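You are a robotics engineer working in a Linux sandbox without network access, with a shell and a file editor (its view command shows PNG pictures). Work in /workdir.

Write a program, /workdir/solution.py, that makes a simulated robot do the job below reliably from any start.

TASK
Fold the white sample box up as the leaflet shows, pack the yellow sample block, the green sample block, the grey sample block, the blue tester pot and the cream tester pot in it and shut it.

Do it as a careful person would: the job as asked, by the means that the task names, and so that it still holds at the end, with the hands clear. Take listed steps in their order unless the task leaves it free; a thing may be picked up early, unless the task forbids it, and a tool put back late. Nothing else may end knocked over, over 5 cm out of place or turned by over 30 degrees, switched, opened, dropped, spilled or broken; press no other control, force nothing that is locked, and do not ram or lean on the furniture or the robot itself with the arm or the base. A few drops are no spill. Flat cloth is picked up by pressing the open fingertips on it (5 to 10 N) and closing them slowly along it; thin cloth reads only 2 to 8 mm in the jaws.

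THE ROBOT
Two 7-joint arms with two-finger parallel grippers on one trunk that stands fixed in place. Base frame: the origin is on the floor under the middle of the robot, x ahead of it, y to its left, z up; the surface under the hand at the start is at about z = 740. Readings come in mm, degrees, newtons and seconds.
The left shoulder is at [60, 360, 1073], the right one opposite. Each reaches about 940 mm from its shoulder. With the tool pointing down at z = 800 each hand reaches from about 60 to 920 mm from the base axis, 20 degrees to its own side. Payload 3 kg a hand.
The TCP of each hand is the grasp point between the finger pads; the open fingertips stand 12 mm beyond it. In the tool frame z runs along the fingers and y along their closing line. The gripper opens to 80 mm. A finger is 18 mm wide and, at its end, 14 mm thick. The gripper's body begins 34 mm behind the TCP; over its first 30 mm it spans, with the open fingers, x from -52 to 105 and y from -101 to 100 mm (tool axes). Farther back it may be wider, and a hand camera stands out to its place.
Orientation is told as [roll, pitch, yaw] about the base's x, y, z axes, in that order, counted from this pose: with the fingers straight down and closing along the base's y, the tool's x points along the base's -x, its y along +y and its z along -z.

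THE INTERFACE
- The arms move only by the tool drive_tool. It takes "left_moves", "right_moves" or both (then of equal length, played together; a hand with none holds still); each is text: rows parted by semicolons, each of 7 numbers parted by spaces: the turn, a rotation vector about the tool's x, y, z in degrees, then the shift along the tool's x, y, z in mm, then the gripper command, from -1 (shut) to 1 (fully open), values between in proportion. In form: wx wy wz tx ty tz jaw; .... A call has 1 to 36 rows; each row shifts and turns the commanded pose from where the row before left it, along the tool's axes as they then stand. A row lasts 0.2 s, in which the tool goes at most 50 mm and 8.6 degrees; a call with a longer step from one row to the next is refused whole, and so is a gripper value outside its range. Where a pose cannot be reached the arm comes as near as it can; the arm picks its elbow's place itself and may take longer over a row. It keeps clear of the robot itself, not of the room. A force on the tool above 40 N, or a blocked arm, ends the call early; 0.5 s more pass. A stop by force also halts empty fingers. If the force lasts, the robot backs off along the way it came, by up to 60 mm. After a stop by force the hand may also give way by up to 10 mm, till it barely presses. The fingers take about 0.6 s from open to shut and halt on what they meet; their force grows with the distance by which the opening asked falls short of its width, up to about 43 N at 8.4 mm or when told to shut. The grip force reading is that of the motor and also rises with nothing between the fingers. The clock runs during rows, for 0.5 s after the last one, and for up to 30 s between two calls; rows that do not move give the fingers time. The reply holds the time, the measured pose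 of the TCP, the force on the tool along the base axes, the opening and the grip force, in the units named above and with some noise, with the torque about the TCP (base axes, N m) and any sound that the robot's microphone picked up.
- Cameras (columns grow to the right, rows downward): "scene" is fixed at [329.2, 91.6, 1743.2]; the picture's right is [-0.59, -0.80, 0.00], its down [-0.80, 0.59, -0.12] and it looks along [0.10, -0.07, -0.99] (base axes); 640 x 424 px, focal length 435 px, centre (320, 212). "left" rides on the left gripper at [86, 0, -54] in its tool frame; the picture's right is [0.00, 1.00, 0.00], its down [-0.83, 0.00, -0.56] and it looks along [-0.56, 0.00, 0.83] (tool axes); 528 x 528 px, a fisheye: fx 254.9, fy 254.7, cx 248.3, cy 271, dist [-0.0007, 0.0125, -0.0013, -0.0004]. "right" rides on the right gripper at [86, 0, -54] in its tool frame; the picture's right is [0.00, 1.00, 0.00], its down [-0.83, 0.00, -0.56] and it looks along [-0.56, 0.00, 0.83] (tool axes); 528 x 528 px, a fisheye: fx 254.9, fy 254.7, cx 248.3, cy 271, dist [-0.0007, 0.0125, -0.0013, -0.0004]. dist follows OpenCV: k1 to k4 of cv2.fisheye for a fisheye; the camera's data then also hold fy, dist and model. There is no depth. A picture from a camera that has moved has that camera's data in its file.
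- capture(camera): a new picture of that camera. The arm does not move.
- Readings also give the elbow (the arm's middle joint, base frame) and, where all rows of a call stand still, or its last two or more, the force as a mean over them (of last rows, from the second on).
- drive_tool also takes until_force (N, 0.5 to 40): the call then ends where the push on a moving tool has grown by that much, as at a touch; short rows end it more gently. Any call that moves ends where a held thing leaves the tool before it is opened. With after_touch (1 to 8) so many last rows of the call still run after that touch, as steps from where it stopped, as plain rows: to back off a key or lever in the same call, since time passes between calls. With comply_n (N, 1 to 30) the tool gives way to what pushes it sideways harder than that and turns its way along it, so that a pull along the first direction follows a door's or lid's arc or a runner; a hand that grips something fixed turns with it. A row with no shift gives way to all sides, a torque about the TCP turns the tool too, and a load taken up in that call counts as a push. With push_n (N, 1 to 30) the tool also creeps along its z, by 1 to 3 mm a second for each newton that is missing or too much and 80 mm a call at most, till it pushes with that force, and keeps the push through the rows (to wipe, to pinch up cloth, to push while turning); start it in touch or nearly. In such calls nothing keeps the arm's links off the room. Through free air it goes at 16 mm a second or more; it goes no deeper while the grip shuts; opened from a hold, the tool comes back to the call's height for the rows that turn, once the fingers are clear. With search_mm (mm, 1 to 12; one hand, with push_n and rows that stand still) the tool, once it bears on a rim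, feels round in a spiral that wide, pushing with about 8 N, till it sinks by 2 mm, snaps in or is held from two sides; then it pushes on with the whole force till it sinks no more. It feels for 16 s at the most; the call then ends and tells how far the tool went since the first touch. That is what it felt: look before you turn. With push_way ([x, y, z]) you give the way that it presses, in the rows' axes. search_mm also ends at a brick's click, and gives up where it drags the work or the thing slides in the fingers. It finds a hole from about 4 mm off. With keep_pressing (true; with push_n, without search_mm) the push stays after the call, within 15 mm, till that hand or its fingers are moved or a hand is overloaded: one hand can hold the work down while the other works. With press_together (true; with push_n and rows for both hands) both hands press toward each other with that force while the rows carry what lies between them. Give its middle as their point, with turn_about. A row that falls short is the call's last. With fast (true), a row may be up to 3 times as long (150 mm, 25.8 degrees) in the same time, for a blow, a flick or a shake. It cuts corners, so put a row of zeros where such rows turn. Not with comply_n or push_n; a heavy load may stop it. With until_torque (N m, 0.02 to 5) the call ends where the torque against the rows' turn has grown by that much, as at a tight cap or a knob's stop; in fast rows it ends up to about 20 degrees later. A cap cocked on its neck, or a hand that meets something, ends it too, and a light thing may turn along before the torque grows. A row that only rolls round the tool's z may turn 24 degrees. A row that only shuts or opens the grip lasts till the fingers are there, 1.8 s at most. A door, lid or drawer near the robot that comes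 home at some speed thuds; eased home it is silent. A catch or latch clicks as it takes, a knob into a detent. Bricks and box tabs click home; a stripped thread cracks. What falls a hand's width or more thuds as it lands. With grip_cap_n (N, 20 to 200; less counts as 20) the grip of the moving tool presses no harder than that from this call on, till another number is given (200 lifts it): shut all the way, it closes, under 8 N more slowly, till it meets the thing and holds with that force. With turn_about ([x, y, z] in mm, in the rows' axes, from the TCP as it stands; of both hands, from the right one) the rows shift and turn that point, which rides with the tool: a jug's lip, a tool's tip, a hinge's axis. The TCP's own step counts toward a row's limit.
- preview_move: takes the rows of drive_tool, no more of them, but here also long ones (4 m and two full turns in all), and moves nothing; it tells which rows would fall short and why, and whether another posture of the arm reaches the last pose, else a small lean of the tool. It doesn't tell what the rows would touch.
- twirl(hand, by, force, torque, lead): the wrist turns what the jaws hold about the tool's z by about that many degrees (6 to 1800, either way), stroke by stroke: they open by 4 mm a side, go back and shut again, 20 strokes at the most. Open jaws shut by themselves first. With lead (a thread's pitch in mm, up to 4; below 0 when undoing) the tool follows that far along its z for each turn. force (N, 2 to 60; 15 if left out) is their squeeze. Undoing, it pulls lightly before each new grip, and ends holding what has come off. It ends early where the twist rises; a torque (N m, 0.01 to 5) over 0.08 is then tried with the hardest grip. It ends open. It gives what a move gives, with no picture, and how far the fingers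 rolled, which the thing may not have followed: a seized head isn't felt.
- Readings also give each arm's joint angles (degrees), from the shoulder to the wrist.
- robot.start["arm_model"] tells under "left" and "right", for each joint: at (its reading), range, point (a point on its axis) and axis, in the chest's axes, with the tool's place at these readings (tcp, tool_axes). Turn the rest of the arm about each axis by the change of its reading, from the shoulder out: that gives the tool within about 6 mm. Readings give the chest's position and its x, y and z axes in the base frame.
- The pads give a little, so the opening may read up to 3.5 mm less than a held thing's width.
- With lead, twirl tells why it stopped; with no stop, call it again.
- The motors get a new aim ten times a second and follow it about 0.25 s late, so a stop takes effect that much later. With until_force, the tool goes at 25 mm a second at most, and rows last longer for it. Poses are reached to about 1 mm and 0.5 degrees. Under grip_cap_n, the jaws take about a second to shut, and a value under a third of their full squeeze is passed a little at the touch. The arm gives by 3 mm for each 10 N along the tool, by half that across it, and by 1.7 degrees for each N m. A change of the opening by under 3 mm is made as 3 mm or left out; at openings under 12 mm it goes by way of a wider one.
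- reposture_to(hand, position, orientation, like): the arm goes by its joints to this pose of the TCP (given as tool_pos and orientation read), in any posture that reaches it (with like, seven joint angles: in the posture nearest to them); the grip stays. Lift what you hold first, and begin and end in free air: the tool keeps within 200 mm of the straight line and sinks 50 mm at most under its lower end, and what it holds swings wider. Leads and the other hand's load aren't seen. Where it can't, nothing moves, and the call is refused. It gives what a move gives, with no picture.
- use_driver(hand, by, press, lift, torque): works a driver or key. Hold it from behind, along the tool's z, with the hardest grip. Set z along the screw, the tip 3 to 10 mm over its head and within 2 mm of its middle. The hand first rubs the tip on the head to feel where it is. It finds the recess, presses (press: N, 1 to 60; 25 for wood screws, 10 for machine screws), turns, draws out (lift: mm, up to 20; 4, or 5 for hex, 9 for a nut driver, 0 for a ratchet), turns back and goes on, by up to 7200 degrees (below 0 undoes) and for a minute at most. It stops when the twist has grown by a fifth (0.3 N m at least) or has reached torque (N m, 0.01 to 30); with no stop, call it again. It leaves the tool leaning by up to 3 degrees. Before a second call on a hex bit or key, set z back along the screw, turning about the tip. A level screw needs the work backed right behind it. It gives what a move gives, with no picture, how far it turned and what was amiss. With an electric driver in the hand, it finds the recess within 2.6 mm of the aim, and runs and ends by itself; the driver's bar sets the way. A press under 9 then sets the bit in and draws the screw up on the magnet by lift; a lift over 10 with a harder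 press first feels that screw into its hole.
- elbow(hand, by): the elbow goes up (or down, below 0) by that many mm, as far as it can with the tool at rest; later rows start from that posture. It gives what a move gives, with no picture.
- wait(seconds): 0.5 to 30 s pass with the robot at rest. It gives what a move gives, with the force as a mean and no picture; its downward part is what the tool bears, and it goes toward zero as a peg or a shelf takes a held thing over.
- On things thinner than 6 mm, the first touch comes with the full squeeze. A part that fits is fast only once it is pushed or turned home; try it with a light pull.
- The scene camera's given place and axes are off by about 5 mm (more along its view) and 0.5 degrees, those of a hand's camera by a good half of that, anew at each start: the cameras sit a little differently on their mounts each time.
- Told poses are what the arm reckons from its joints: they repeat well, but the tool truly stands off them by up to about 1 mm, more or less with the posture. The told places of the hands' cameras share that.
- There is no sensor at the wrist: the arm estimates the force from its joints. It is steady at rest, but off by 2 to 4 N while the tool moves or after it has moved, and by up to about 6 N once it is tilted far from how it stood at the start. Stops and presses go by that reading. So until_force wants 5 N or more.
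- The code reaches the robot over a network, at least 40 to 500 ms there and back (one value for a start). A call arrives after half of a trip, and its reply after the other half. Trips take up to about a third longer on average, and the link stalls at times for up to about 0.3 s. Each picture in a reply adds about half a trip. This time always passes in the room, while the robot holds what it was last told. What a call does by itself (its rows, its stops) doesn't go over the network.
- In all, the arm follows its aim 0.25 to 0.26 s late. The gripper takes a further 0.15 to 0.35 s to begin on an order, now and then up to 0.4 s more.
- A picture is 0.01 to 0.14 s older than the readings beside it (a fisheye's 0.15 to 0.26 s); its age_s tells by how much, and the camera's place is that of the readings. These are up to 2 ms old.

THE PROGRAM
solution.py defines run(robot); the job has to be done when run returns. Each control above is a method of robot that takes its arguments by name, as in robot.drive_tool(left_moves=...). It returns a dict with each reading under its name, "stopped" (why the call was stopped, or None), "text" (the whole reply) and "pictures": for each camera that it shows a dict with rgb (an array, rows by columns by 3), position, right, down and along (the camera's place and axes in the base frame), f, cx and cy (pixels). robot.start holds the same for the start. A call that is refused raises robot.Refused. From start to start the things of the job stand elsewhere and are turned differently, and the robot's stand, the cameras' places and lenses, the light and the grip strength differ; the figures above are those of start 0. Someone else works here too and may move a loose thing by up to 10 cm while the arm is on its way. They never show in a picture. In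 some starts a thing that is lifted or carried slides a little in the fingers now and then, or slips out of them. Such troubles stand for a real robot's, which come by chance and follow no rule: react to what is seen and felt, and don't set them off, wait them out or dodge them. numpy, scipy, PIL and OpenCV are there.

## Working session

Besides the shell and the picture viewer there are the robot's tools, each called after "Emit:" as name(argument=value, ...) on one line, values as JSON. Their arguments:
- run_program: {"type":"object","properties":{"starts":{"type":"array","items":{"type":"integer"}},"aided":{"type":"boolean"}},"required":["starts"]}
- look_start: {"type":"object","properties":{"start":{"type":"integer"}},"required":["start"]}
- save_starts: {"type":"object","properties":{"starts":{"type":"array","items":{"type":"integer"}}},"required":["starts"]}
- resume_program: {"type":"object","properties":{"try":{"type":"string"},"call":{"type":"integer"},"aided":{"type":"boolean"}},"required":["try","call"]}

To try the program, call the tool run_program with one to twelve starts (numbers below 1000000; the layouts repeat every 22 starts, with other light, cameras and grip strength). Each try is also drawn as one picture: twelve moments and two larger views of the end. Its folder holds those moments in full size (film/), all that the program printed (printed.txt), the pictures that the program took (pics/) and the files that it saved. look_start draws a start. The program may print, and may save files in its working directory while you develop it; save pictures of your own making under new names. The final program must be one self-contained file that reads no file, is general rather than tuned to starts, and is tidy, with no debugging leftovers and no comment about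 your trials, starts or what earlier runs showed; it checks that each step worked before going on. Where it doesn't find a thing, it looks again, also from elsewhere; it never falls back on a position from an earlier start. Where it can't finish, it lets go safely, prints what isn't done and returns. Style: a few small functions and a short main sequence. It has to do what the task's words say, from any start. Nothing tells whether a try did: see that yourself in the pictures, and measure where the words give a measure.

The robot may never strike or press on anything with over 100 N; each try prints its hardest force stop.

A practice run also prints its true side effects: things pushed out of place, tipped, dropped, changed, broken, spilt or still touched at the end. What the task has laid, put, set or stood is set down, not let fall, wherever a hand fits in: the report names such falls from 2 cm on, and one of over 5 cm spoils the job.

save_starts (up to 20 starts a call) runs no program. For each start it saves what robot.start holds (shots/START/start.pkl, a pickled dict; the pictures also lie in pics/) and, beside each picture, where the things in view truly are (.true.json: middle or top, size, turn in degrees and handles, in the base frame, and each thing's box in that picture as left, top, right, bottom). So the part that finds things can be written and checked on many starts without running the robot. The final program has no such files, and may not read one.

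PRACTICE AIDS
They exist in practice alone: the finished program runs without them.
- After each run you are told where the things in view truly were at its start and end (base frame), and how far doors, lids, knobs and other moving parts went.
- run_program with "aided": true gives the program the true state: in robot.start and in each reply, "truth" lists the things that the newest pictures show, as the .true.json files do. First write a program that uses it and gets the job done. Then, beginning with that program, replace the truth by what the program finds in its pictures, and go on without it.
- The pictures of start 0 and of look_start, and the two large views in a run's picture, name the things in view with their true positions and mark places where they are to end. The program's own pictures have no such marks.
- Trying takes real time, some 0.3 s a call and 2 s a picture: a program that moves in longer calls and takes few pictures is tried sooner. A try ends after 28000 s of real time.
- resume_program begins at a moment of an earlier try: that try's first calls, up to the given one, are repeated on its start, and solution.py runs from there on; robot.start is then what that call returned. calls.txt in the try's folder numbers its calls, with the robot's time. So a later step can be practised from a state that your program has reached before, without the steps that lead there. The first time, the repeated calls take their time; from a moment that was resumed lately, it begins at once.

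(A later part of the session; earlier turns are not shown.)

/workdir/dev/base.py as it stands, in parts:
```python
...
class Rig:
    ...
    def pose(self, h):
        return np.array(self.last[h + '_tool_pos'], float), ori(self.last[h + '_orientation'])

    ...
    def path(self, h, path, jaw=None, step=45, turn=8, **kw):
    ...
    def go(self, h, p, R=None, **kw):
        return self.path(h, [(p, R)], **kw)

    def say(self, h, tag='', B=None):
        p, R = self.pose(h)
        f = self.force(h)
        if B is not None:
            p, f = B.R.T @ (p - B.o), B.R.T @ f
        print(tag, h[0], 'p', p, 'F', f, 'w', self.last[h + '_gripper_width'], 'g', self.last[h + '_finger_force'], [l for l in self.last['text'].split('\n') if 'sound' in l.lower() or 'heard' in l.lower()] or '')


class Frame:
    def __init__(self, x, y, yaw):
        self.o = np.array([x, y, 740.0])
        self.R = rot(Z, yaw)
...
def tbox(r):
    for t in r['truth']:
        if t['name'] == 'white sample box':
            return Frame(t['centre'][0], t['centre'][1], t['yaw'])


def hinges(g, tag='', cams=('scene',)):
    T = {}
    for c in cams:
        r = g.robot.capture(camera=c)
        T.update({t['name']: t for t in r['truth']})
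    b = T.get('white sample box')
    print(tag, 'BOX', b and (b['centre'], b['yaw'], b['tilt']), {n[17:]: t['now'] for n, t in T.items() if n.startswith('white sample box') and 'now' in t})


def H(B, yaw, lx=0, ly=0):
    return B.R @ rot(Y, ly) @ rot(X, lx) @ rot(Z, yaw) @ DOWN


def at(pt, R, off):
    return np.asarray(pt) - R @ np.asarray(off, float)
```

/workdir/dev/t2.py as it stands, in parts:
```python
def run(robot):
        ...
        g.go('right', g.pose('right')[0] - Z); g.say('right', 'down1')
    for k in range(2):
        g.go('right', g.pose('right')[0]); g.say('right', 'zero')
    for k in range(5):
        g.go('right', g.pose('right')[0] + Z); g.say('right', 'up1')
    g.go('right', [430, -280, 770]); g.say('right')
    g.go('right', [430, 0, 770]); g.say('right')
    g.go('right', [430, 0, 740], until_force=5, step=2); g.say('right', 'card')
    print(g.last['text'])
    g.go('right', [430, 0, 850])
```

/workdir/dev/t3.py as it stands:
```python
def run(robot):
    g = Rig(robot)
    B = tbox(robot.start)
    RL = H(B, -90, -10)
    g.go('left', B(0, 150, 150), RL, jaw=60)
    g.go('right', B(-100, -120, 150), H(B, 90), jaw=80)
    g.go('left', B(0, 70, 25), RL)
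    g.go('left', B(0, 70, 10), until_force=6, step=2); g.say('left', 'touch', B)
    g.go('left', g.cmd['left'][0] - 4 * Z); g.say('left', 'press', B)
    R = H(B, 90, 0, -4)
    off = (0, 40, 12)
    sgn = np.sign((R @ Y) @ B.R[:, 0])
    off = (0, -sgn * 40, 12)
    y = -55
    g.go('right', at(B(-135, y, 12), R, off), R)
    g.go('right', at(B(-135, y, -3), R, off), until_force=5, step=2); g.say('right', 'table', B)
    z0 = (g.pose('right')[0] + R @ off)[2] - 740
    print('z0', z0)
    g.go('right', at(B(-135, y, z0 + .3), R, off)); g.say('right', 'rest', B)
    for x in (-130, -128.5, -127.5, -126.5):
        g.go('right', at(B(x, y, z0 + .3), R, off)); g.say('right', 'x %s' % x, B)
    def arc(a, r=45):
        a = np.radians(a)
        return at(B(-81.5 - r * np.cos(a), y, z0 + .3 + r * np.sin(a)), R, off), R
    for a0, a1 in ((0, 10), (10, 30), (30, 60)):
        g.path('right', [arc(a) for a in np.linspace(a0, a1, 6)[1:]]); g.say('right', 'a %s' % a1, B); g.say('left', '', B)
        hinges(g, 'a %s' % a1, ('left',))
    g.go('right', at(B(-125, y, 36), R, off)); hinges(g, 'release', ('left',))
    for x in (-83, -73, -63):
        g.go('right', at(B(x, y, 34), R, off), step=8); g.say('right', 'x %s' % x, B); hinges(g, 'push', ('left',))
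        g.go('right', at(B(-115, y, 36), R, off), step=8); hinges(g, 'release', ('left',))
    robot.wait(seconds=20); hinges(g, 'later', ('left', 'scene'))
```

Emit:
run_program(starts=[4], aided=true)

```text
start 4: the program ran to its end; ended at 63 s after 35 calls; force stops 0; side effects: sample box is still touched; picture: runs/006_start4/film.png
truly, at the start (base frame, mm): white sample box middle [427.0, 6.0, 742.0], turned -2.0 degrees; yellow sample block middle [610.0, 242.0, 749.0], turned 153.0 degrees; white sample box inside top [427.0, 8.0, 743.0], turned -2.0 degrees; green sample block middle [634.0, 125.0, 749.0], turned -52.0 degrees; grey sample block middle [612.0, -97.0, 749.0], turned 76.0 degrees; blue tester pot middle [544.0, -192.0, 749.0], turned -110.0 degrees; cream tester pot middle [615.0, -207.0, 749.0], turned 18.0 degrees; white sample box right lid wing middle [531.0, 210.0, 741.0], turned to 0.0 degrees (shut 90.0, open 0.0); white sample box lid middle [435.0, 211.0, 741.0], turned to 0.1 degrees (shut 90.0, open 0.0); white sample box right back ear middle [536.0, 106.0, 742.0], turned to -0.0 degrees (shut 90.0, open 0.0); white sample box lid flap middle [440.0, 306.0, 741.0], turned to -0.0 degrees (shut 90.0, open 0.0); white sample box back wall middle [431.0, 111.0, 742.0], turned to -0.1 degrees (shut 90.0, open 0.0); white sample box left lid wing middle [341.0, 218.0, 741.0], turned to 0.0 degrees (shut 90.0, open 0.0); white sample box left back ear middle [326.0, 115.0, 742.0], turned to -0.0 degrees (shut 90.0, open 0.0); white sample box right side middle [532.0, 1.0, 742.0], turned to -0.0 degrees (shut 90.0, open 0.0); white sample box right front ear middle [527.0, -106.0, 742.0], turned to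 0.0 degrees (shut 90.0, open 0.0)
truly, at the end (base frame, mm): white sample box middle [428.0, 5.0, 741.0], turned -2.0 degrees; yellow sample block middle [610.0, 242.0, 749.0], turned 153.0 degrees; white sample box inside top [428.0, 7.0, 743.0], turned -2.0 degrees; green sample block middle [634.0, 125.0, 749.0], turned -52.0 degrees; grey sample block middle [612.0, -97.0, 749.0], turned 76.0 degrees; blue tester pot middle [544.0, -192.0, 749.0], turned -110.0 degrees; cream tester pot middle [615.0, -207.0, 749.0], turned 18.0 degrees; white sample box back wall middle [432.0, 111.0, 741.0], turned to 0.0 degrees (shut 90.0, open 0.0); white sample box left front ear middle [318.0, -97.0, 742.0], turned to 0.0 degrees (shut 90.0, open 0.0); white sample box left side middle [322.0, 10.0, 741.0], turned to 0.0 degrees (shut 90.0, open 0.0); white sample box front wall middle [423.0, -100.0, 742.0], turned to 0.0 degrees (shut 90.0, open 0.0); white sample box left back ear middle [327.0, 115.0, 741.0], turned to 0.0 degrees (shut 90.0, open 0.0); white sample box right back ear middle [537.0, 106.0, 741.0], turned to 0.0 degrees (shut 90.0, open 0.0); white sample box wall top middle [422.0, -127.0, 742.0], turned to -0.0 degrees (shut 90.0, open 0.0); white sample box right side middle [533.0, 1.0, 741.0], turned to 0.0 degrees (shut 90.0, open 0.0); white sample box inner wall middle [421.0, -153.0, 742.0], turned to -0.0 degrees (shut 90.0, open 0.0)
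truly, parts that move: white sample box right lid wing turns from 90 (shut) to 0 (open) degrees: 0 at the start, 0 to 0 on the way, 0 at the end; white sample box lid turns from 90 (shut) to 0 (open) degrees: 0.1 at the start, -0 to 0.1 on the way, -0 at the end; white sample box right back ear turns from 90 (shut) to 0 (open) degrees: -0 at the start, -0 to -0 on the way, 0 at the end; white sample box lid flap turns from 90 (shut) to 0 (open) degrees: -0 at the start, -0 to -0 on the way, -0 at the end; white sample box back wall turns from 90 (shut) to 0 (open) degrees: -0.1 at the start, -0.1 to 0 on the way, 0 at the end; white sample box left lid wing turns from 90 (shut) to 0 (open) degrees: 0 at the start, 0 to 0 on the way, 0 at the end; white sample box left back ear turns from 90 (shut) to 0 (open) degrees: -0 at the start, -0 to -0 on the way, 0 at the end; white sample box right side turns from 90 (shut) to 0 (open) degrees: -0 at the start, -0 to -0 on the way, 0 at the end
0 BOX ([427.0, 6.0, 741.0], -2.0, 0) {'back wall': 0.0, 'left front ear': 0.0, 'left side': 0.0, 'front wall': 0.0, 'left back ear': 0.0, 'right back ear': 0.0, 'wall top': 0.0, 'right side': 0.0, 'lid': -0.0}
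a 60 r p [-66.4 -60.1  67.2] F [0.8 0.  1.4] w 80.1 g 0.0 
 l p [ 0.5 69.2 16.3] F [ 0.1  0.  10.1] w 60.0 g 0.1 
a 60 BOX ([427.0, 6.0, 741.0], -2.0, 0) {'back wall': 0.0, 'left front ear': 0.0, 'left side': 0.0, 'front wall': 0.0, 'left back ear': 0.0, 'right back ear': 0.0, 'wall top': 0.0, 'right side': 0.0, 'inner wall': -0.0}
release BOX ([427.0, 6.0, 741.0], -2.0, 0) {'back wall': 0.0, 'left front ear': 0.0, 'left side': 0.0, 'front wall': 0.0, 'left back ear': 0.0, 'right back ear': 0.0, 'wall top': 0.0, 'right side': 0.0, 'lid': -0.0}
x -83 r p [-34.3 -60.   60.3] F [-0.6 -0.2  0.8] w 80.1 g 0.1 
push BOX ([427.0, 6.0, 741.0], -2.0, 0) {'back wall': 0.0, 'front wall': 0.0, 'wall top': 0.0, 'left front ear': 0.0, 'left side': 0.0, 'left back ear': 0.0, 'right back ear': 0.0, 'inner wall': -0.0, 'right side': 0.0}
release BOX ([427.0, 6.0, 741.0], -2.0, 0) {'back wall': 0.0, 'left front ear': 0.0, 'left side': 0.0, 'front wall': 0.0, 'left back ear': 0.0, 'right back ear': 0.0, 'wall top': 0.0, 'right side': 0.0, 'inner wall': -0.0}
x -73 r p [-25.3 -59.7  60.3] F [-1.7 -1.   0.5] w 80.1 g 0.0 
push BOX ([427.0, 6.0, 741.0], -2.0, 0) {'back wall': 0.0, 'front wall': 0.0, 'wall top': 0.0, 'left front ear': 0.0, 'left back ear': 0.0, 'right back ear': 0.0, 'left side': 0.0, 'inner wall': -0.0, 'right side': 0.0}
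release BOX ([427.0, 6.0, 741.0], -2.0, 0) {'back wall': 0.0, 'left front ear': 0.0, 'left side': 0.0, 'front wall': 0.0, 'left back ear': 0.0, 'right back ear': 0.0, 'wall top': 0.0, 'right side': 0.0, 'inner wall': -0.0}
x -63 r p [-14.7 -60.1  60.8] F [-0.9 -0.  -0.2] w 80.1 g 0.1 
push BOX ([427.0, 6.0, 741.0], -2.0, 0) {'back wall': 0.0, 'front wall': 0.0, 'wall top': 0.0, 'left back ear': 0.0, 'right back ear': 0.0, 'inner wall': -0.0, 'left front ear': 0.0, 'left side': 0.0, 'right side': 0.0}
release BOX ([427.0, 5.0, 741.0], -2.0, 0) {'back wall': 0.0, 'left front ear': 0.0, 'left side': 0.0, 'front wall': 0.0, 'left back ear': 0.0, 'right back ear': 0.0, 'wall top': 0.0, 'right side': 0.0, 'inner wall': -0.0}
later BOX ([428.0, 5.0, 741.0], -2.0, 0) {'back wall': 0.0, 'left front ear': 0.0, 'left side': 0.0, 'front wall': 0.0, 'left back ear': 0.0, 'right back ear': 0.0, 'wall top': -0.0, 'right side': 0.0, 'inner wall': -0.0}
```

```bash
cd /workdir/runs/006_start4; head -14 printed.txt | cut -c1-130
```

```text
touch l p [-0.  69.1 16.4] F [ 1.4 -0.7  0.7] w 60.0 g 0.1 
press l p [ 0.1 69.1 16.2] F [-1.   0.3 10.3] w 60.0 g 0.0 
table r p [-96.4 -60.   21.2] F [-1.5 -1.2  2.3] w 80.1 g 0.0 
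z0 6.43897244711718
rest r p [-96.7 -59.9  31.1] F [ 0.1 -2.3 -0.8] w 80.1 g 0.1 
x -130 r p [-91.  -59.6  31.2] F [-2.  -1.8 -0.5] w 80.1 g 0.0 
x -128.5 r p [-89.7 -59.4  31.4] F [-2.2 -1.   0.9] w 80.1 g 0.1 
x -127.5 r p [-89.2 -60.2  31.3] F [-2.8 -0.9  0.9] w 80.1 g 0.0 
x -126.5 r p [-87.8 -60.   31.4] F [-1.4 -1.9  0.3] w 80.1 g 0.0 
a 10 r p [-86.8 -59.5  38.9] F [-0.3 -1.8  0.8] w 80.1 g 0.0 
 l p [ 0.5 69.  16.2] F [-0.1 -0.1  9.8] w 60.0 g 0.1 
a 10 BOX ([427.0, 6.0, 741.0], -2.0, 0) {'back wall': 0.0, 'left front ear': 0.0, 'left side': 0.0, 'front wall': 0.0, 'left back 
a 30 r p [-83.2 -59.8  50.9] F [-0.4 -0.3  0.1] w 80.1 g 0.0 
 l p [ 0.5 69.  16.2] F [ 0.2 -0.2  9.9] w 60.0 g 0.0 
```

```bash
cd /workdir/runs/006_start4; head -14 calls.txt; sed -n 40,68p solution.py
```

```text
1 3.1 s drive_tool
2 6.0 s drive_tool
3 7.5 s drive_tool
4 9.7 s drive_tool
5 10.6 s drive_tool
6 12.1 s drive_tool
7 14.5 s drive_tool
8 15.4 s drive_tool
9 16.3 s drive_tool
10 17.3 s drive_tool
11 18.2 s drive_tool
12 19.1 s drive_tool
13 20.9 s drive_tool
14 21.1 s capture
            Rk = R0
            for k in range(n):
                out.append(list(np.degrees(rv) / n) + list(Rk.T @ (p - p0) / n) + [min(1, self.jaw[h] / 40 - 1)])
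                Rk = Rk @ Rot.from_rotvec(rv / n).as_matrix()
            p0, R0 = p, R
        self.cmd[h] = p0, R0
        return out

    def path(self, h, path, jaw=None, step=45, turn=8, **kw):
        if jaw is not None:
            self.jaw[h] = jaw
        rows = self.rows(h, path, step, turn)
        for i in range(0, len(rows), 36):
            txt = ';'.join(' '.join('%.3f' % v for v in r) for r in rows[i:i + 36])
            self.last = self.robot.drive_tool(**{h + '_moves': txt}, **kw)
            if self.last['stopped']:
                if 'as much as was asked' not in self.last['stopped']:
                    print('  stopped:', self.last['stopped'])
                self.cmd[h] = self.pose(h)
                break
        return self.last

    def go(self, h, p, R=None, **kw):
        return self.path(h, [(p, R)], **kw)

    def say(self, h, tag='', B=None):
        p, R = self.pose(h)
        f = self.force(h)
        if B is not None:
```

View /workdir/runs/006_start4/film.png

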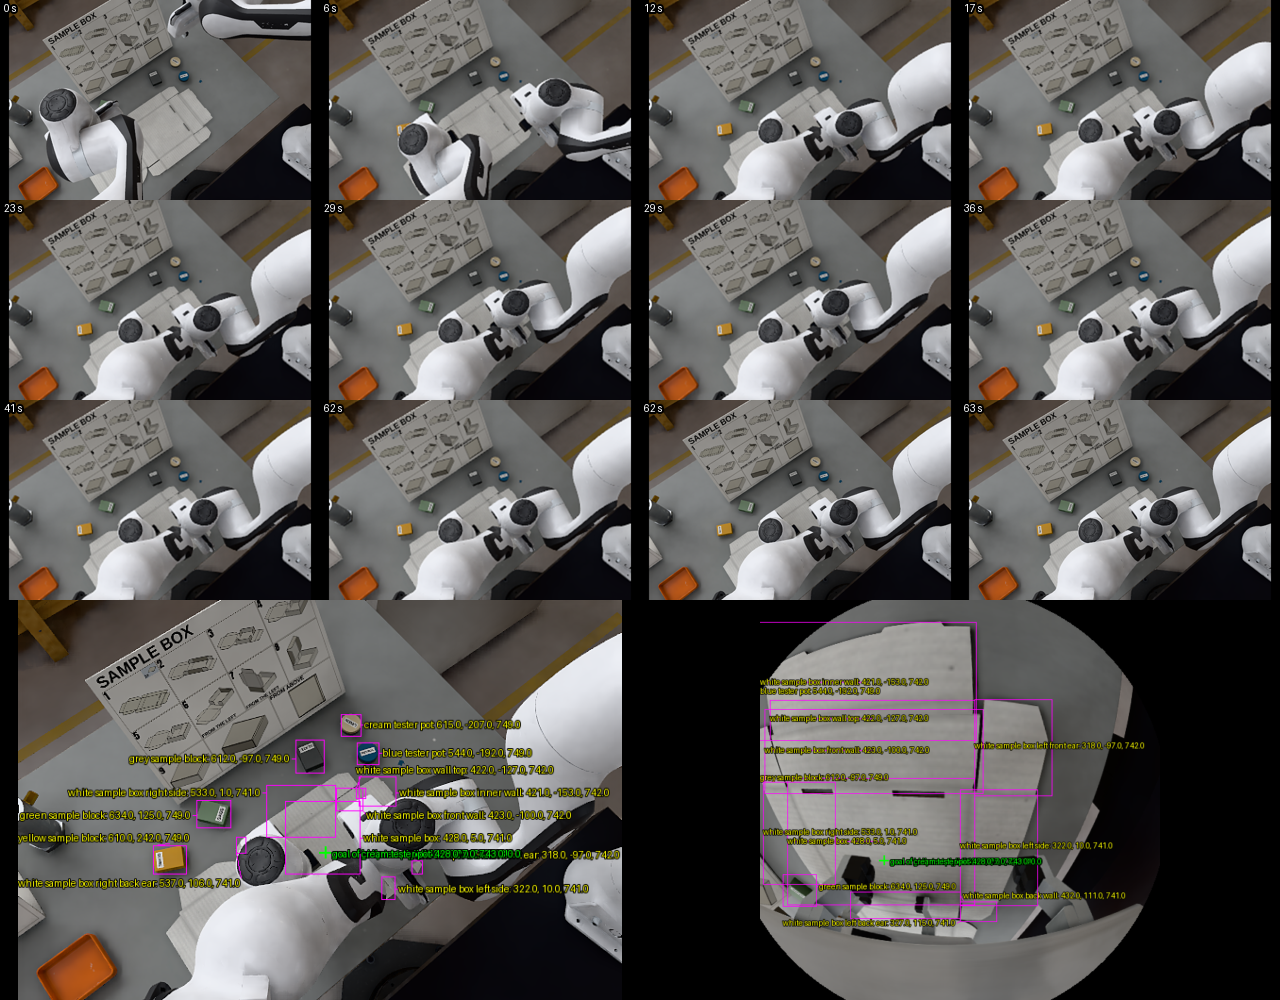

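```bash
cd /workdir/dev; python3 - <<'E'
s=open('base.py').read()
s=s.replace("""            if self.last['stopped']:
                if 'as much as was asked' not in self.last['stopped']:
                    print('  stopped:', self.last['stopped'])
""","""            for l in self.last['text'].split('\\n'):
                if not l.startswith(('left_', 'right_', 'time_s', 'chest', 'left joints', 'right joints', 'stops so')) and 'as much as was asked' not in l:
                    print('  >>', l)
            if self.last['stopped']:
""")
s=s.replace("""        T.update({t['name']: t for t in r['truth']})
    b = T.get('white sample box')
    print(tag, 'BOX', b and (b['centre'], b['yaw'], b['tilt']), {n[17:]: t['now'] for n, t in T.items() if n.startswith('white sample box') and 'now' in t})""","""        T.update({t['name']: t for t in r['truth']})
    b = T.get('white sample box')
    print(tag, 'BOX', b and (b['centre'], b['yaw'], b['tilt']), ' '.join('%s=%.0f' % (''.join(w[0] for w in n[17:].split()), t['now']) for n, t in T.items() if n.startswith('white sample box') and abs(t.get('now', 0)) > .5))
    return T""")
open('base.py','w').write(s)
s=open('t3.py').read()
s=s[:s.index("    for x in (-130")]
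s+="    print(g.last['text'])\n"
open('t3b.py','w').write(s)
E
cat base.py t3b.py > ../solution.py
```

```text
(no output)
```

Emit:
run_program(starts=[4], aided=true)

```text
start 4: the program ran to its end; ended at 16 s after 8 calls; force stops 0; side effects: sample box is still touched; picture: runs/007_start4/film.png
truly, at the start (base frame, mm): white sample box middle [427.0, 6.0, 742.0], turned -2.0 degrees; yellow sample block middle [610.0, 242.0, 749.0], turned 153.0 degrees; white sample box inside top [427.0, 8.0, 743.0], turned -2.0 degrees; green sample block middle [634.0, 125.0, 749.0], turned -52.0 degrees; grey sample block middle [612.0, -97.0, 749.0], turned 76.0 degrees; blue tester pot middle [544.0, -192.0, 749.0], turned -110.0 degrees; cream tester pot middle [615.0, -207.0, 749.0], turned 18.0 degrees; white sample box right lid wing middle [531.0, 210.0, 741.0], turned to 0.0 degrees (shut 90.0, open 0.0); white sample box lid middle [435.0, 211.0, 741.0], turned to 0.1 degrees (shut 90.0, open 0.0); white sample box right back ear middle [536.0, 106.0, 742.0], turned to -0.0 degrees (shut 90.0, open 0.0); white sample box lid flap middle [440.0, 306.0, 741.0], turned to -0.0 degrees (shut 90.0, open 0.0); white sample box back wall middle [431.0, 111.0, 742.0], turned to -0.1 degrees (shut 90.0, open 0.0); white sample box left lid wing middle [341.0, 218.0, 741.0], turned to 0.0 degrees (shut 90.0, open 0.0); white sample box left back ear middle [326.0, 115.0, 742.0], turned to -0.0 degrees (shut 90.0, open 0.0); white sample box right side middle [532.0, 1.0, 742.0], turned to -0.0 degrees (shut 90.0, open 0.0); white sample box right front ear middle [527.0, -106.0, 742.0], turned to 0.0 degrees (shut 90.0, open 0.0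)
truly, at the end (base frame, mm): white sample box middle [427.0, 6.0, 741.0], turned -2.0 degrees; yellow sample block middle [610.0, 242.0, 749.0], turned 153.0 degrees; white sample box inside top [427.0, 7.0, 743.0], turned -2.0 degrees; green sample block middle [634.0, 125.0, 749.0], turned -52.0 degrees; grey sample block middle [612.0, -97.0, 749.0], turned 76.0 degrees; blue tester pot middle [544.0, -192.0, 749.0], turned -110.0 degrees; cream tester pot middle [615.0, -207.0, 749.0], turned 18.0 degrees; white sample box back wall middle [431.0, 111.0, 741.0], turned to 0.0 degrees (shut 90.0, open 0.0); white sample box left front ear middle [318.0, -97.0, 742.0], turned to 0.0 degrees (shut 90.0, open 0.0); white sample box left side middle [322.0, 10.0, 741.0], turned to 0.0 degrees (shut 90.0, open 0.0); white sample box front wall middle [423.0, -99.0, 742.0], turned to 0.0 degrees (shut 90.0, open 0.0); white sample box left back ear middle [327.0, 115.0, 741.0], turned to 0.0 degrees (shut 90.0, open 0.0); white sample box right back ear middle [536.0, 106.0, 742.0], turned to 0.0 degrees (shut 90.0, open 0.0); white sample box wall top middle [421.0, -126.0, 742.0], turned to 0.0 degrees (shut 90.0, open 0.0); white sample box right side middle [532.0, 1.0, 741.0], turned to 0.0 degrees (shut 90.0, open 0.0); white sample box lid middle [436.0, 211.0, 742.0], turned to -0.0 degrees (shut 90.0, open 0.0)
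truly, parts that move: white sample box right lid wing turns from 90 (shut) to 0 (open) degrees: 0 at the start, 0 to 0 on the way, 0 at the end; white sample box lid turns from 90 (shut) to 0 (open) degrees: 0.1 at the start, -0 to 0.1 on the way, -0 at the end; white sample box right back ear turns from 90 (shut) to 0 (open) degrees: -0 at the start, -0 to -0 on the way, 0 at the end; white sample box lid flap turns from 90 (shut) to 0 (open) degrees: -0 at the start, -0 to -0 on the way, -0 at the end; white sample box back wall turns from 90 (shut) to 0 (open) degrees: -0.1 at the start, -0.1 to 0 on the way, 0 at the end; white sample box left lid wing turns from 90 (shut) to 0 (open) degrees: 0 at the start, 0 to 0 on the way, 0 at the end; white sample box left back ear turns from 90 (shut) to 0 (open) degrees: -0 at the start, -0 to -0 on the way, 0 at the end; white sample box right side turns from 90 (shut) to 0 (open) degrees: -0 at the start, -0 to -0 on the way, 0 at the end
touch l p [-0.  69.1 16.4] F [ 1.4 -0.7  0.7] w 60.0 g 0.1 
press l p [ 0.1 69.1 16.2] F [-1.   0.3 10.3] w 60.0 g 0.0 
  >> right hand out of reach, approached as far as the arm can: row 4 (row 4: the arm would meet the other arm; short by 10.0 mm and 0.0 degrees)
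table r p [-96.4 -60.   21.2] F [-1.5 -1.2  2.3] w 80.1 g 0.0 
z0 6.43897244711718
rest r p [-96.7 -59.9  31.1] F [ 0.1 -2.3 -0.8] w 80.1 g 0.1 
time_s: 15.4
left_tool_pos: [429.7, 75.0, 756.2]
left_orientation: [0.0, -9.7, -92.0]
left_wrist_force: [-0.5, 0.2, 10.3]
left_ft_torque: [0.16, 0.07, -0.01]
left_gripper_width: 60.0
left_finger_force: 0.2
left_joint angles: [28.9, 26.9, 10.6, 142.4, 29.9, 6.2, -83.4]
left_elbow: [240.9, 243.0, 1318.1]
right_tool_pos: [328.3, -50.5, 771.1]
right_orientation: [-3.8, -0.1, 88.2]
right_wrist_force: [0.0, -2.3, -0.8]
right_ft_torque: [0.38, 0.1, -0.18]
right_gripper_width: 80.1
right_finger_force: 0.1
right_joint angles: [41.6, 19.5, 2.5, 151.9, -30.7, 6.9, -13.8]
right_elbow: [195.1, -236.1, 1342.9]
right joints allow a turn about the tool's z of: [20.0, -30.0]
chest position: [-0.2, -0.0, 1073.1]
chest axes: [[1.0, 0.0, 0.0002], [0.0, 1.0, 0.0], [-0.0002, 0.0, 1.0]]
```

```bash
cd /workdir/dev
python3 - <<'E'
s=open('t3.py').read()
s=s.replace("RL = H(B, -90, -10)","RL = H(B, -90, -15)").replace("B(0, 70,","B(0, 105,").replace("H(B, 90, 0, -4)","H(B, 90, 0, -4)").replace("y = -55","y = -65")
s=s.replace("""    robot.wait(seconds=20); hinges(g, 'later', ('left', 'scene'))""","""    robot.wait(seconds=20); hinges(g, 'later', ('left', 'scene'))""")
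open('t3.py','w').write(s)
E
cat base.py t3.py > ../solution.py
```

```text
(no output)
```

Emit:
run_program(starts=[4], aided=true)

```text
start 4: the program ran to its end; ended at 62 s after 35 calls; force stops 0; side effects: sample box back is still touched; picture: runs/008_start4/film.png
truly, at the start (base frame, mm): white sample box middle [427.0, 6.0, 742.0], turned -2.0 degrees; yellow sample block middle [610.0, 242.0, 749.0], turned 153.0 degrees; white sample box inside top [427.0, 8.0, 743.0], turned -2.0 degrees; green sample block middle [634.0, 125.0, 749.0], turned -52.0 degrees; grey sample block middle [612.0, -97.0, 749.0], turned 76.0 degrees; blue tester pot middle [544.0, -192.0, 749.0], turned -110.0 degrees; cream tester pot middle [615.0, -207.0, 749.0], turned 18.0 degrees; white sample box right lid wing middle [531.0, 210.0, 741.0], turned to 0.0 degrees (shut 90.0, open 0.0); white sample box lid middle [435.0, 211.0, 741.0], turned to 0.1 degrees (shut 90.0, open 0.0); white sample box right back ear middle [536.0, 106.0, 742.0], turned to -0.0 degrees (shut 90.0, open 0.0); white sample box lid flap middle [440.0, 306.0, 741.0], turned to -0.0 degrees (shut 90.0, open 0.0); white sample box back wall middle [431.0, 111.0, 742.0], turned to -0.1 degrees (shut 90.0, open 0.0); white sample box left lid wing middle [341.0, 218.0, 741.0], turned to 0.0 degrees (shut 90.0, open 0.0); white sample box left back ear middle [326.0, 115.0, 742.0], turned to -0.0 degrees (shut 90.0, open 0.0); white sample box right side middle [532.0, 1.0, 742.0], turned to -0.0 degrees (shut 90.0, open 0.0); white sample box right front ear middle [527.0, -106.0, 742.0], turned to 0.0 degrees (shut 90.0, open 0.0)
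truly, at the end (base frame, mm): white sample box middle [429.0, 6.0, 741.0], turned -2.0 degrees; yellow sample block middle [610.0, 242.0, 749.0], turned 153.0 degrees; white sample box inside top [429.0, 8.0, 743.0], turned -2.0 degrees; green sample block middle [634.0, 125.0, 749.0], turned -52.0 degrees; grey sample block middle [612.0, -97.0, 749.0], turned 76.0 degrees; blue tester pot middle [544.0, -192.0, 749.0], turned -110.0 degrees; cream tester pot middle [615.0, -207.0, 749.0], turned 18.0 degrees; white sample box back wall middle [432.0, 111.0, 741.0], turned to -0.0 degrees (shut 90.0, open 0.0); white sample box left front ear middle [321.0, -98.0, 742.0], turned to 0.0 degrees (shut 90.0, open 0.0); white sample box left side middle [324.0, 9.0, 742.0], turned to 0.0 degrees (shut 90.0, open 0.0); white sample box front wall middle [426.0, -99.0, 742.0], turned to 0.0 degrees (shut 90.0, open 0.0); white sample box lid middle [435.0, 211.0, 741.0], turned to 0.0 degrees (shut 90.0, open 0.0); white sample box left back ear middle [327.0, 114.0, 742.0], turned to 0.0 degrees (shut 90.0, open 0.0); white sample box right back ear middle [537.0, 108.0, 742.0], turned to 0.0 degrees (shut 90.0, open 0.0); white sample box wall top middle [425.0, -126.0, 742.0], turned to -0.0 degrees (shut 90.0, open 0.0); white sample box inner wall middle [424.0, -152.0, 742.0], turned to -0.0 degrees (shut 90.0, open 0.0)
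truly, parts that move: white sample box right lid wing turns from 90 (shut) to 0 (open) degrees: 0 at the start, 0 to 0 on the way, 0 at the end; white sample box lid turns from 90 (shut) to 0 (open) degrees: 0.1 at the start, 0 to 0.1 on the way, 0 at the end; white sample box right back ear turns from 90 (shut) to 0 (open) degrees: -0 at the start, -0 to -0 on the way, 0 at the end; white sample box lid flap turns from 90 (shut) to 0 (open) degrees: -0 at the start, -0 to -0 on the way, -0 at the end; white sample box back wall turns from 90 (shut) to 0 (open) degrees: -0.1 at the start, -0.1 to -0 on the way, -0 at the end; white sample box left lid wing turns from 90 (shut) to 0 (open) degrees: 0 at the start, 0 to 0 on the way, 0 at the end; white sample box left back ear turns from 90 (shut) to 0 (open) degrees: -0 at the start, -0 to -0 on the way, 0 at the end; white sample box right side turns from 90 (shut) to 0 (open) degrees: -0 at the start, -0 to -0 on the way, -0 at the end
touch l p [  0.1 104.8  17.1] F [ 1.  -0.8  0.2] w 60.0 g 0.5 
press l p [  0.2 104.8  16.8] F [-1.  -1.  10.2] w 60.3 g 0.1 
table r p [-96.  -66.4  15.9] F [-0.3 -2.   3.2] w 80.1 g 0.0 
z0 1.138972447117112
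rest r p [-96.1 -64.8  16. ] F [-0.  -2.2  1. ] w 80.1 g 0.0 
x -130 r p [-91.4 -64.7  16. ] F [-1.3 -0.7  1.2] w 80.1 g 0.0 
x -128.5 r p [-90.  -64.4  15.9] F [-3.2 -1.4  1.1] w 80.1 g 0.2 
x -127.5 r p [-88.4 -64.1  16.1] F [-1.8 -2.  -0.3] w 80.1 g 0.0 
x -126.5 r p [-87.8 -64.9  15.9] F [-2.7 -2.2 -0.3] w 80.1 g 0.0 
a 10 r p [-86.9 -64.3  23.8] F [-0.4 -1.  -0.2] w 80.1 g 0.0 
 l p [  0.1 104.9  17.1] F [ 1.4 -1.4  0.4] w 60.0 g 0.1 
a 10 BOX ([429.0, 6.0, 741.0], -2.0, 0) 
a 30 r p [-81.7 -64.3  39.4] F [-0.6 -1.1 -1.5] w 80.1 g 0.0 
 l p [  0.1 104.8  17.1] F [ 1.2 -1.1  0.5] w 60.0 g 0.1 
a 30 BOX ([429.0, 6.0, 742.0], -2.0, 0) 
a 60 r p [-64.7 -64.2  55.5] F [ 0.5 -0.7 -0.7] w 80.1 g 0.2 
 l p [  0.1 104.8  17. ] F [ 1.2 -1.9  0.4] w 60.0 g 0.4 
a 60 BOX ([429.0, 6.0, 741.0], -2.0, 0) 
release BOX ([429.0, 6.0, 742.0], -2.0, 0) 
x -83 r p [-43.4 -64.6  49. ] F [-0.8 -2.2  2.1] w 80.1 g 0.0 
push BOX ([429.0, 6.0, 741.0], -2.0, 0) 
release BOX ([429.0, 6.0, 741.0], -2.0, 0) 
x -73 r p [-34.1 -64.1  49. ] F [ 0.6 -2.9  0.7] w 80.1 g 0.0 
push BOX ([429.0, 6.0, 741.0], -2.0, 0) 
release BOX ([429.0, 6.0, 741.0], -2.0, 0) 
x -63 r p [-24.5 -64.4  48.5] F [-1.1 -1.4  0.7] w 80.1 g 0.0 
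push BOX ([429.0, 6.0, 741.0], -2.0, 0) 
release BOX ([429.0, 6.0, 742.0], -2.0, 0) 
later BOX ([429.0, 6.0, 742.0], -2.0, 0)
```

```bash
cd /workdir/dev
python3 - <<'E'
s=open('t3.py').read()
s=s.replace("g.go('left', g.cmd['left'][0] - 4 * Z); g.say('left', 'press', B)","g.path('left', [g.cmd['left']] * 5, push_n=15, keep_pressing=True); g.say('left', 'press', B)")
s=s.replace("g.say('right', 'x %s' % x, B)\n","g.say('right', 'x %s' % x, B); g.say('left', '', B)\n",1)
open('t3.py','w').write(s)
E
cat base.py t3.py > ../solution.py
```

```text
(no output)
```

Emit:
run_program(starts=[4], aided=true)

```text
start 4: the program ran to its end; ended at 63 s after 35 calls; force stops 0; side effects: sample box back is still touched; picture: runs/009_start4/film.png
truly, at the start (base frame, mm): white sample box middle [427.0, 6.0, 742.0], turned -2.0 degrees; yellow sample block middle [610.0, 242.0, 749.0], turned 153.0 degrees; white sample box inside top [427.0, 8.0, 743.0], turned -2.0 degrees; green sample block middle [634.0, 125.0, 749.0], turned -52.0 degrees; grey sample block middle [612.0, -97.0, 749.0], turned 76.0 degrees; blue tester pot middle [544.0, -192.0, 749.0], turned -110.0 degrees; cream tester pot middle [615.0, -207.0, 749.0], turned 18.0 degrees; white sample box right lid wing middle [531.0, 210.0, 741.0], turned to 0.0 degrees (shut 90.0, open 0.0); white sample box lid middle [435.0, 211.0, 741.0], turned to 0.1 degrees (shut 90.0, open 0.0); white sample box right back ear middle [536.0, 106.0, 742.0], turned to -0.0 degrees (shut 90.0, open 0.0); white sample box lid flap middle [440.0, 306.0, 741.0], turned to -0.0 degrees (shut 90.0, open 0.0); white sample box back wall middle [431.0, 111.0, 742.0], turned to -0.1 degrees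 (shut 90.0, open 0.0); white sample box left lid wing middle [341.0, 218.0, 741.0], turned to 0.0 degrees (shut 90.0, open 0.0); white sample box left back ear middle [326.0, 115.0, 742.0], turned to -0.0 degrees (shut 90.0, open 0.0); white sample box right side middle [532.0, 1.0, 742.0], turned to -0.0 degrees (shut 90.0, open 0.0); white sample box right front ear middle [527.0, -106.0, 742.0], turned to 0.0 degrees (shut 90.0, open 0.0)
truly, at the end (base frame, mm): white sample box middle [428.0, 5.0, 741.0], turned -2.0 degrees; yellow sample block middle [610.0, 242.0, 749.0], turned 153.0 degrees; white sample box inside top [428.0, 7.0, 743.0], turned -2.0 degrees; green sample block middle [634.0, 125.0, 749.0], turned -52.0 degrees; grey sample block middle [612.0, -97.0, 749.0], turned 76.0 degrees; blue tester pot middle [544.0, -192.0, 749.0], turned -110.0 degrees; cream tester pot middle [615.0, -207.0, 749.0], turned 18.0 degrees; white sample box back wall middle [432.0, 110.0, 741.0], turned to -0.0 degrees (shut 90.0, open 0.0); white sample box left front ear middle [319.0, -98.0, 742.0], turned to 0.0 degrees (shut 90.0, open 0.0); white sample box left side middle [323.0, 9.0, 742.0], turned to 0.5 degrees (shut 90.0, open 0.0); white sample box front wall middle [424.0, -100.0, 742.0], turned to 0.0 degrees (shut 90.0, open 0.0); white sample box lid middle [435.0, 210.0, 742.0], turned to 0.1 degrees (shut 90.0, open 0.0); white sample box left back ear middle [327.0, 113.0, 742.0], turned to 0.7 degrees (shut 90.0, open 0.0); white sample box right back ear middle [537.0, 106.0, 742.0], turned to 0.7 degrees (shut 90.0, open 0.0); white sample box wall top middle [423.0, -127.0, 742.0], turned to -0.0 degrees (shut 90.0, open 0.0); white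 sample box inner wall middle [422.0, -153.0, 742.0], turned to -0.0 degrees (shut 90.0, open 0.0)
truly, parts that move: white sample box right lid wing turns from 90 (shut) to 0 (open) degrees: 0 at the start, 0 to 0 on the way, 0 at the end; white sample box lid turns from 90 (shut) to 0 (open) degrees: 0.1 at the start, 0 to 0.1 on the way, 0.1 at the end; white sample box right back ear turns from 90 (shut) to 0 (open) degrees: -0 at the start, -0 to 0.7 on the way, 0.7 at the end; white sample box lid flap turns from 90 (shut) to 0 (open) degrees: -0 at the start, -0 to -0 on the way, -0 at the end; white sample box back wall turns from 90 (shut) to 0 (open) degrees: -0.1 at the start, -0.1 to -0 on the way, -0 at the end; white sample box left lid wing turns from 90 (shut) to 0 (open) degrees: 0 at the start, 0 to 0 on the way, 0 at the end; white sample box left back ear turns from 90 (shut) to 0 (open) degrees: -0 at the start, -0 to 0.7 on the way, 0.7 at the end; white sample box right side turns from 90 (shut) to 0 (open) degrees: -0 at the start, -0 to -0 on the way, 0 at the end
touch l p [  0.5 105.3  17.3] F [ 0.8 -1.2 -0.2] w 60.0 g 0.1 
press l p [  0.6 105.   16.8] F [-2.8  2.3 16.5] w 60.3 g 1.1 
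table r p [-95.8 -65.4  15.8] F [-0.7 -1.4  0.9] w 80.1 g 0.1 
z0 1.0389724471170894
rest r p [-96.1 -64.7  16. ] F [-0.3 -0.7  1.1] w 80.1 g 0.0 
x -130 r p [-91.1 -64.2  16.5] F [-0.7 -1.3  0.5] w 80.1 g 0.1 
 l p [  0.7 104.9  16.9] F [-1.7  2.  12.9] w 60.3 g 1.0 
x -128.5 r p [-90.  -64.4  16.4] F [-0.2 -1.7 -0.2] w 80.1 g 0.1 
 l p [  0.7 104.9  16.9] F [-1.9  2.  13.8] w 60.3 g 0.7 
x -127.5 r p [-89.1 -64.3  16.4] F [-3.1 -2.4 -0.9] w 80.1 g 0.0 
 l p [  0.8 104.5  16.7] F [-0.5  0.9 15.8] w 60.3 g 1.1 
x -126.5 r p [-88.8 -64.5  16.4] F [-4.5 -2.9 -0.7] w 80.1 g 0.8 
 l p [  0.9 104.5  16.6] F [-0.2  0.5 15.8] w 60.3 g 1.0 
a 10 r p [-87.  -65.   23.5] F [-0.8 -0.6 -1. ] w 80.1 g 0.1 
 l p [  1.2 104.4  16.7] F [ 0.4  0.1 15.3] w 60.3 g 1.2 
a 10 BOX ([428.0, 5.0, 741.0], -2.0, 0) lbe=1 rbe=1
a 30 r p [-81.6 -64.7  39.3] F [-0.4 -2.3 -1. ] w 80.1 g 0.1 
 l p [  1.2 104.4  16.6] F [ 0.4  0.3 15.5] w 60.3 g 1.4 
a 30 BOX ([428.0, 5.0, 741.0], -2.0, 0) lbe=1 rbe=1
a 60 r p [-65.4 -64.7  55.2] F [1.  0.1 0.8] w 80.1 g 0.2 
 l p [  1.2 104.4  16.6] F [ 0.5  0.7 15. ] w 60.3 g 1.3 
a 60 BOX ([428.0, 5.0, 741.0], -2.0, 0) lbe=1 rbe=1
release BOX ([428.0, 5.0, 741.0], -2.0, 0) lbe=1 rbe=1
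x -83 r p [-44.1 -65.1  49.4] F [-0.2 -0.7  0. ] w 80.1 g 0.1 
push BOX ([428.0, 5.0, 741.0], -2.0, 0) lbe=1 rbe=1
release BOX ([428.0, 5.0, 741.0], -2.0, 0) lbe=1 rbe=1
x -73 r p [-34.1 -65.1  48.8] F [-1.9 -0.6  1. ] w 80.1 g 0.0 
push BOX ([428.0, 5.0, 741.0], -2.0, 0) lbe=1 rbe=1
release BOX ([428.0, 5.0, 741.0], -2.0, 0) lbe=1 rbe=1
x -63 r p [-24.1 -64.8  48.5] F [-0.6 -0.3  0.5] w 80.1 g 0.0 
push BOX ([428.0, 5.0, 741.0], -2.0, 0) lbe=1 rbe=1
release BOX ([428.0, 5.0, 741.0], -2.0, 0) lbe=1 rbe=1
later BOX ([428.0, 5.0, 741.0], -2.0, 0) lbe=1 rbe=1
```

```bash
cd /workdir/dev
cat > t4.py <<'E'
def run(robot):
    g = Rig(robot)
    B = tbox(robot.start)
    RL = H(B, -180, -12, 12)
    g.go('left', B(25, 150, 150), H(B, -90), jaw=0)
    g.go('left', B(25, 60, 100), RL)
    R = H(B, 0, 10, 0)
    g.go('right', B(-145, -120, 100), R, jaw=0)
    g.go('left', B(25, 10, 25), RL)
    g.go('left', B(25, 10, 10), until_force=6, step=2); g.say('left', 'touch', B)
    g.path('left', [g.cmd['left']] * 5, push_n=20, keep_pressing=True); g.say('left', 'press', B)
    off = (-9, -14, 12)
    y = -10
    g.go('right', at(B(-135, y, 12), R, off), R)
    g.go('right', at(B(-135, y, -3), R, off), until_force=5, step=2); g.say('right', 'table', B)
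    z0 = (g.pose('right')[0] + R @ off)[2] - 740
    print('z0', z0)
    for x in (-130, -127, -125):
        g.go('right', at(B(x, y, z0), R, off)); g.say('right', 'x %s' % x, B); g.say('left', '', B)
    def arc(a, r=43.5):
        a = np.radians(a)
        return at(B(-81.5 - r * np.cos(a), y, z0 + r * np.sin(a)), R, off), R
    for a0, a1 in ((0, 5), (5, 15), (15, 30), (30, 50)):
        g.path('right', [arc(a) for a in np.linspace(a0, a1, 5)[1:]]); g.say('right', 'a %s' % a1, B); g.say('left', '', B)
        hinges(g, 'a %s' % a1, ('right',))
    g.go('right', at(B(-125, y, 36), R, off)); hinges(g, 'release', ('right',))
    for x in (-83, -73, -63):
        g.go('right', at(B(x, y, 34), R, off), step=8); g.say('right', 'x %s' % x, B); hinges(g, 'push', ('right',))
        g.go('right', at(B(-115, y, 36), R, off), step=8); hinges(g, 'release', ('right',))
    robot.wait(seconds=20); hinges(g, 'later', ('right', 'scene'))
E
cat base.py t4.py > ../solution.py
```

```text
(no output)
```

Emit:
run_program(starts=[4], aided=true)

```text
start 4: the program ran to its end; ended at 64 s after 36 calls; force stops 0; side effects: sample box is still touched; picture: runs/010_start4/film.png
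truly, at the start (base frame, mm): white sample box middle [427.0, 6.0, 742.0], turned -2.0 degrees; yellow sample block middle [610.0, 242.0, 749.0], turned 153.0 degrees; white sample box inside top [427.0, 8.0, 743.0], turned -2.0 degrees; green sample block middle [634.0, 125.0, 749.0], turned -52.0 degrees; grey sample block middle [612.0, -97.0, 749.0], turned 76.0 degrees; blue tester pot middle [544.0, -192.0, 749.0], turned -110.0 degrees; cream tester pot middle [615.0, -207.0, 749.0], turned 18.0 degrees; white sample box right lid wing middle [531.0, 210.0, 741.0], turned to 0.0 degrees (shut 90.0, open 0.0); white sample box lid middle [435.0, 211.0, 741.0], turned to 0.1 degrees (shut 90.0, open 0.0); white sample box right back ear middle [536.0, 106.0, 742.0], turned to -0.0 degrees (shut 90.0, open 0.0); white sample box lid flap middle [440.0, 306.0, 741.0], turned to -0.0 degrees (shut 90.0, open 0.0); white sample box back wall middle [431.0, 111.0, 742.0], turned to -0.1 degrees (shut 90.0, open 0.0); white sample box left lid wing middle [341.0, 218.0, 741.0], turned to 0.0 degrees (shut 90.0, open 0.0); white sample box left back ear middle [326.0, 115.0, 742.0], turned to -0.0 degrees (shut 90.0, open 0.0); white sample box right side middle [532.0, 1.0, 742.0], turned to -0.0 degrees (shut 90.0, open 0.0); white sample box right front ear middle [527.0, -106.0, 742.0], turned to 0.0 degrees (shut 90.0, open 0.0)
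truly, at the end (base frame, mm): white sample box middle [428.0, 3.0, 741.0], turned -2.0 degrees; yellow sample block middle [610.0, 242.0, 749.0], turned 153.0 degrees; white sample box inside top [428.0, 5.0, 743.0], turned -2.0 degrees; green sample block middle [634.0, 125.0, 749.0], turned -52.0 degrees; grey sample block middle [612.0, -97.0, 749.0], turned 76.0 degrees; blue tester pot middle [544.0, -192.0, 749.0], turned -110.0 degrees; cream tester pot middle [615.0, -207.0, 749.0], turned 18.0 degrees; white sample box right side middle [533.0, 0.0, 742.0], turned to 0.0 degrees (shut 90.0, open 0.0); white sample box left side middle [323.0, 7.0, 742.0], turned to 0.1 degrees (shut 90.0, open 0.0); white sample box back wall middle [432.0, 109.0, 741.0], turned to 0.0 degrees (shut 90.0, open 0.0); white sample box front wall middle [424.0, -102.0, 742.0], turned to 0.0 degrees (shut 90.0, open 0.0); white sample box right back ear middle [537.0, 104.0, 742.0], turned to 0.0 degrees (shut 90.0, open 0.0); white sample box left back ear middle [327.0, 112.0, 742.0], turned to 0.0 degrees (shut 90.0, open 0.0); white sample box left front ear middle [319.0, -100.0, 742.0], turned to 0.0 degrees (shut 90.0, open 0.0); white sample box right front ear middle [529.0, -108.0, 742.0], turned to 0.0 degrees (shut 90.0, open 0.0); white sample box wall top middle [423.0, -129.0, 742.0], turned to -0.0 degrees (shut 90.0, open 0.0)
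truly, parts that move: white sample box right lid wing turns from 90 (shut) to 0 (open) degrees: 0 at the start, 0 to 0 on the way, 0 at the end; white sample box lid turns from 90 (shut) to 0 (open) degrees: 0.1 at the start, 0.1 to 0.1 on the way, 0.1 at the end; white sample box right back ear turns from 90 (shut) to 0 (open) degrees: -0 at the start, -0 to -0 on the way, 0 at the end; white sample box lid flap turns from 90 (shut) to 0 (open) degrees: -0 at the start, -0 to -0 on the way, -0 at the end; white sample box back wall turns from 90 (shut) to 0 (open) degrees: -0.1 at the start, -0.1 to 0 on the way, 0 at the end; white sample box left lid wing turns from 90 (shut) to 0 (open) degrees: 0 at the start, 0 to 0 on the way, 0 at the end; white sample box left back ear turns from 90 (shut) to 0 (open) degrees: -0 at the start, -0 to -0 on the way, 0 at the end; white sample box right side turns from 90 (shut) to 0 (open) degrees: -0 at the start, -0 to -0 on the way, 0 at the end
touch l p [24.8  9.9 18.7] F [ 2.1 -1.3  1.8] w 0.0 g 29.0 
press l p [25.   9.5 16.6] F [-0.5  2.9 18.6] w 0.0 g 29.3 
table r p [-145.     2.6   14.4] F [ 1.3 -0.3  1.8] w 0.0 g 29.7 
z0 0.15123247651649763
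x -130 r p [-138.9    1.    14.5] F [-0.9 -1.4  1.1] w 0.0 g 29.8 
 l p [25.1  9.1 16.6] F [ 0.2  4.1 20.6] w 0.0 g 29.7 
x -127 r p [-137.     0.9   14.6] F [-5.7 -2.1  0. ] w 0.0 g 29.9 
 l p [25.1  9.  16.6] F [ 0.5  3.7 20.1] w 0.0 g 29.4 
x -125 r p [-136.2    0.7   14.3] F [-9.  -3.1  1.7] w 0.0 g 29.5 
 l p [25.7  8.5 16.5] F [ 1.6  1.2 19.2] w 0.0 g 29.6 
a 5 r p [-135.8    1.    16.6] F [-8.  -3.9 -1. ] w 0.0 g 29.6 
 l p [25.8  8.5 16.5] F [ 2.   0.8 19.1] w 0.0 g 29.4 
a 5 BOX ([428.0, 4.0, 741.0], -2.0, 0) ls=1
a 15 r p [-134.3    1.    23.9] F [-5.1 -1.7 -3.6] w 0.0 g 29.2 
 l p [26.   8.4 16.5] F [ 2.2  0.5 19.1] w 0.0 g 29.4 
a 15 BOX ([428.0, 4.0, 741.0], -2.0, 0) ls=10
a 30 r p [-133.5    0.9   27.3] F [-4.7 -0.6 -2.7] w 0.0 g 29.6 
 l p [26.1  8.3 16.5] F [ 2.7  0.2 18.8] w 0.0 g 28.9 
a 30 BOX ([428.0, 4.0, 741.0], -2.0, 0) ls=14
  >> right hand out of reach, approached as far as the arm can: row 2 (row 2: the arm would meet the other arm; short by 4.0 mm and 0.0 degrees)
a 50 r p [-133.4    0.8   27.4] F [-4.8 -0.6 -3.4] w 0.0 g 29.5 
 l p [26.2  8.3 16.5] F [ 3.   0.  18.8] w 0.0 g 29.8 
a 50 BOX ([428.0, 4.0, 741.0], -2.0, 0) ls=14
release BOX ([428.0, 4.0, 741.0], -2.0, 0) 
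  >> right hand out of reach, approached as far as the arm can: row 3 (row 3: the arm would meet the other arm; short by 7.0 mm and 0.0 degrees)
x -83 r p [-131.9    0.7   31.5] F [-2.8 -0.5  0.5] w 0.0 g 29.1 
push BOX ([428.0, 4.0, 741.0], -2.0, 0) 
release BOX ([428.0, 4.0, 741.0], -2.0, 0) 
  >> right hand out of reach, approached as far as the arm can: row 6 (row 6: the arm would meet the other arm; short by 7.0 mm and 0.0 degrees)
x -73 r p [-131.1    0.7   32.3] F [-0.6 -1.  -0.6] w 0.0 g 29.8 
push BOX ([428.0, 4.0, 741.0], -2.0, 0) 
release BOX ([428.0, 4.0, 741.0], -2.0, 0) 
  >> right hand out of reach, approached as far as the arm can: row 7 (row 7: the arm would meet the other arm; short by 7.0 mm and 0.0 degrees)
x -63 r p [-131.7    1.1   31.9] F [-0.6 -0.4  0.7] w 0.0 g 29.4 
push BOX ([428.0, 4.0, 741.0], -2.0, 0) 
release BOX ([428.0, 4.0, 741.0], -2.0, 0) 
later BOX ([428.0, 3.0, 741.0], -2.0, 0)
```

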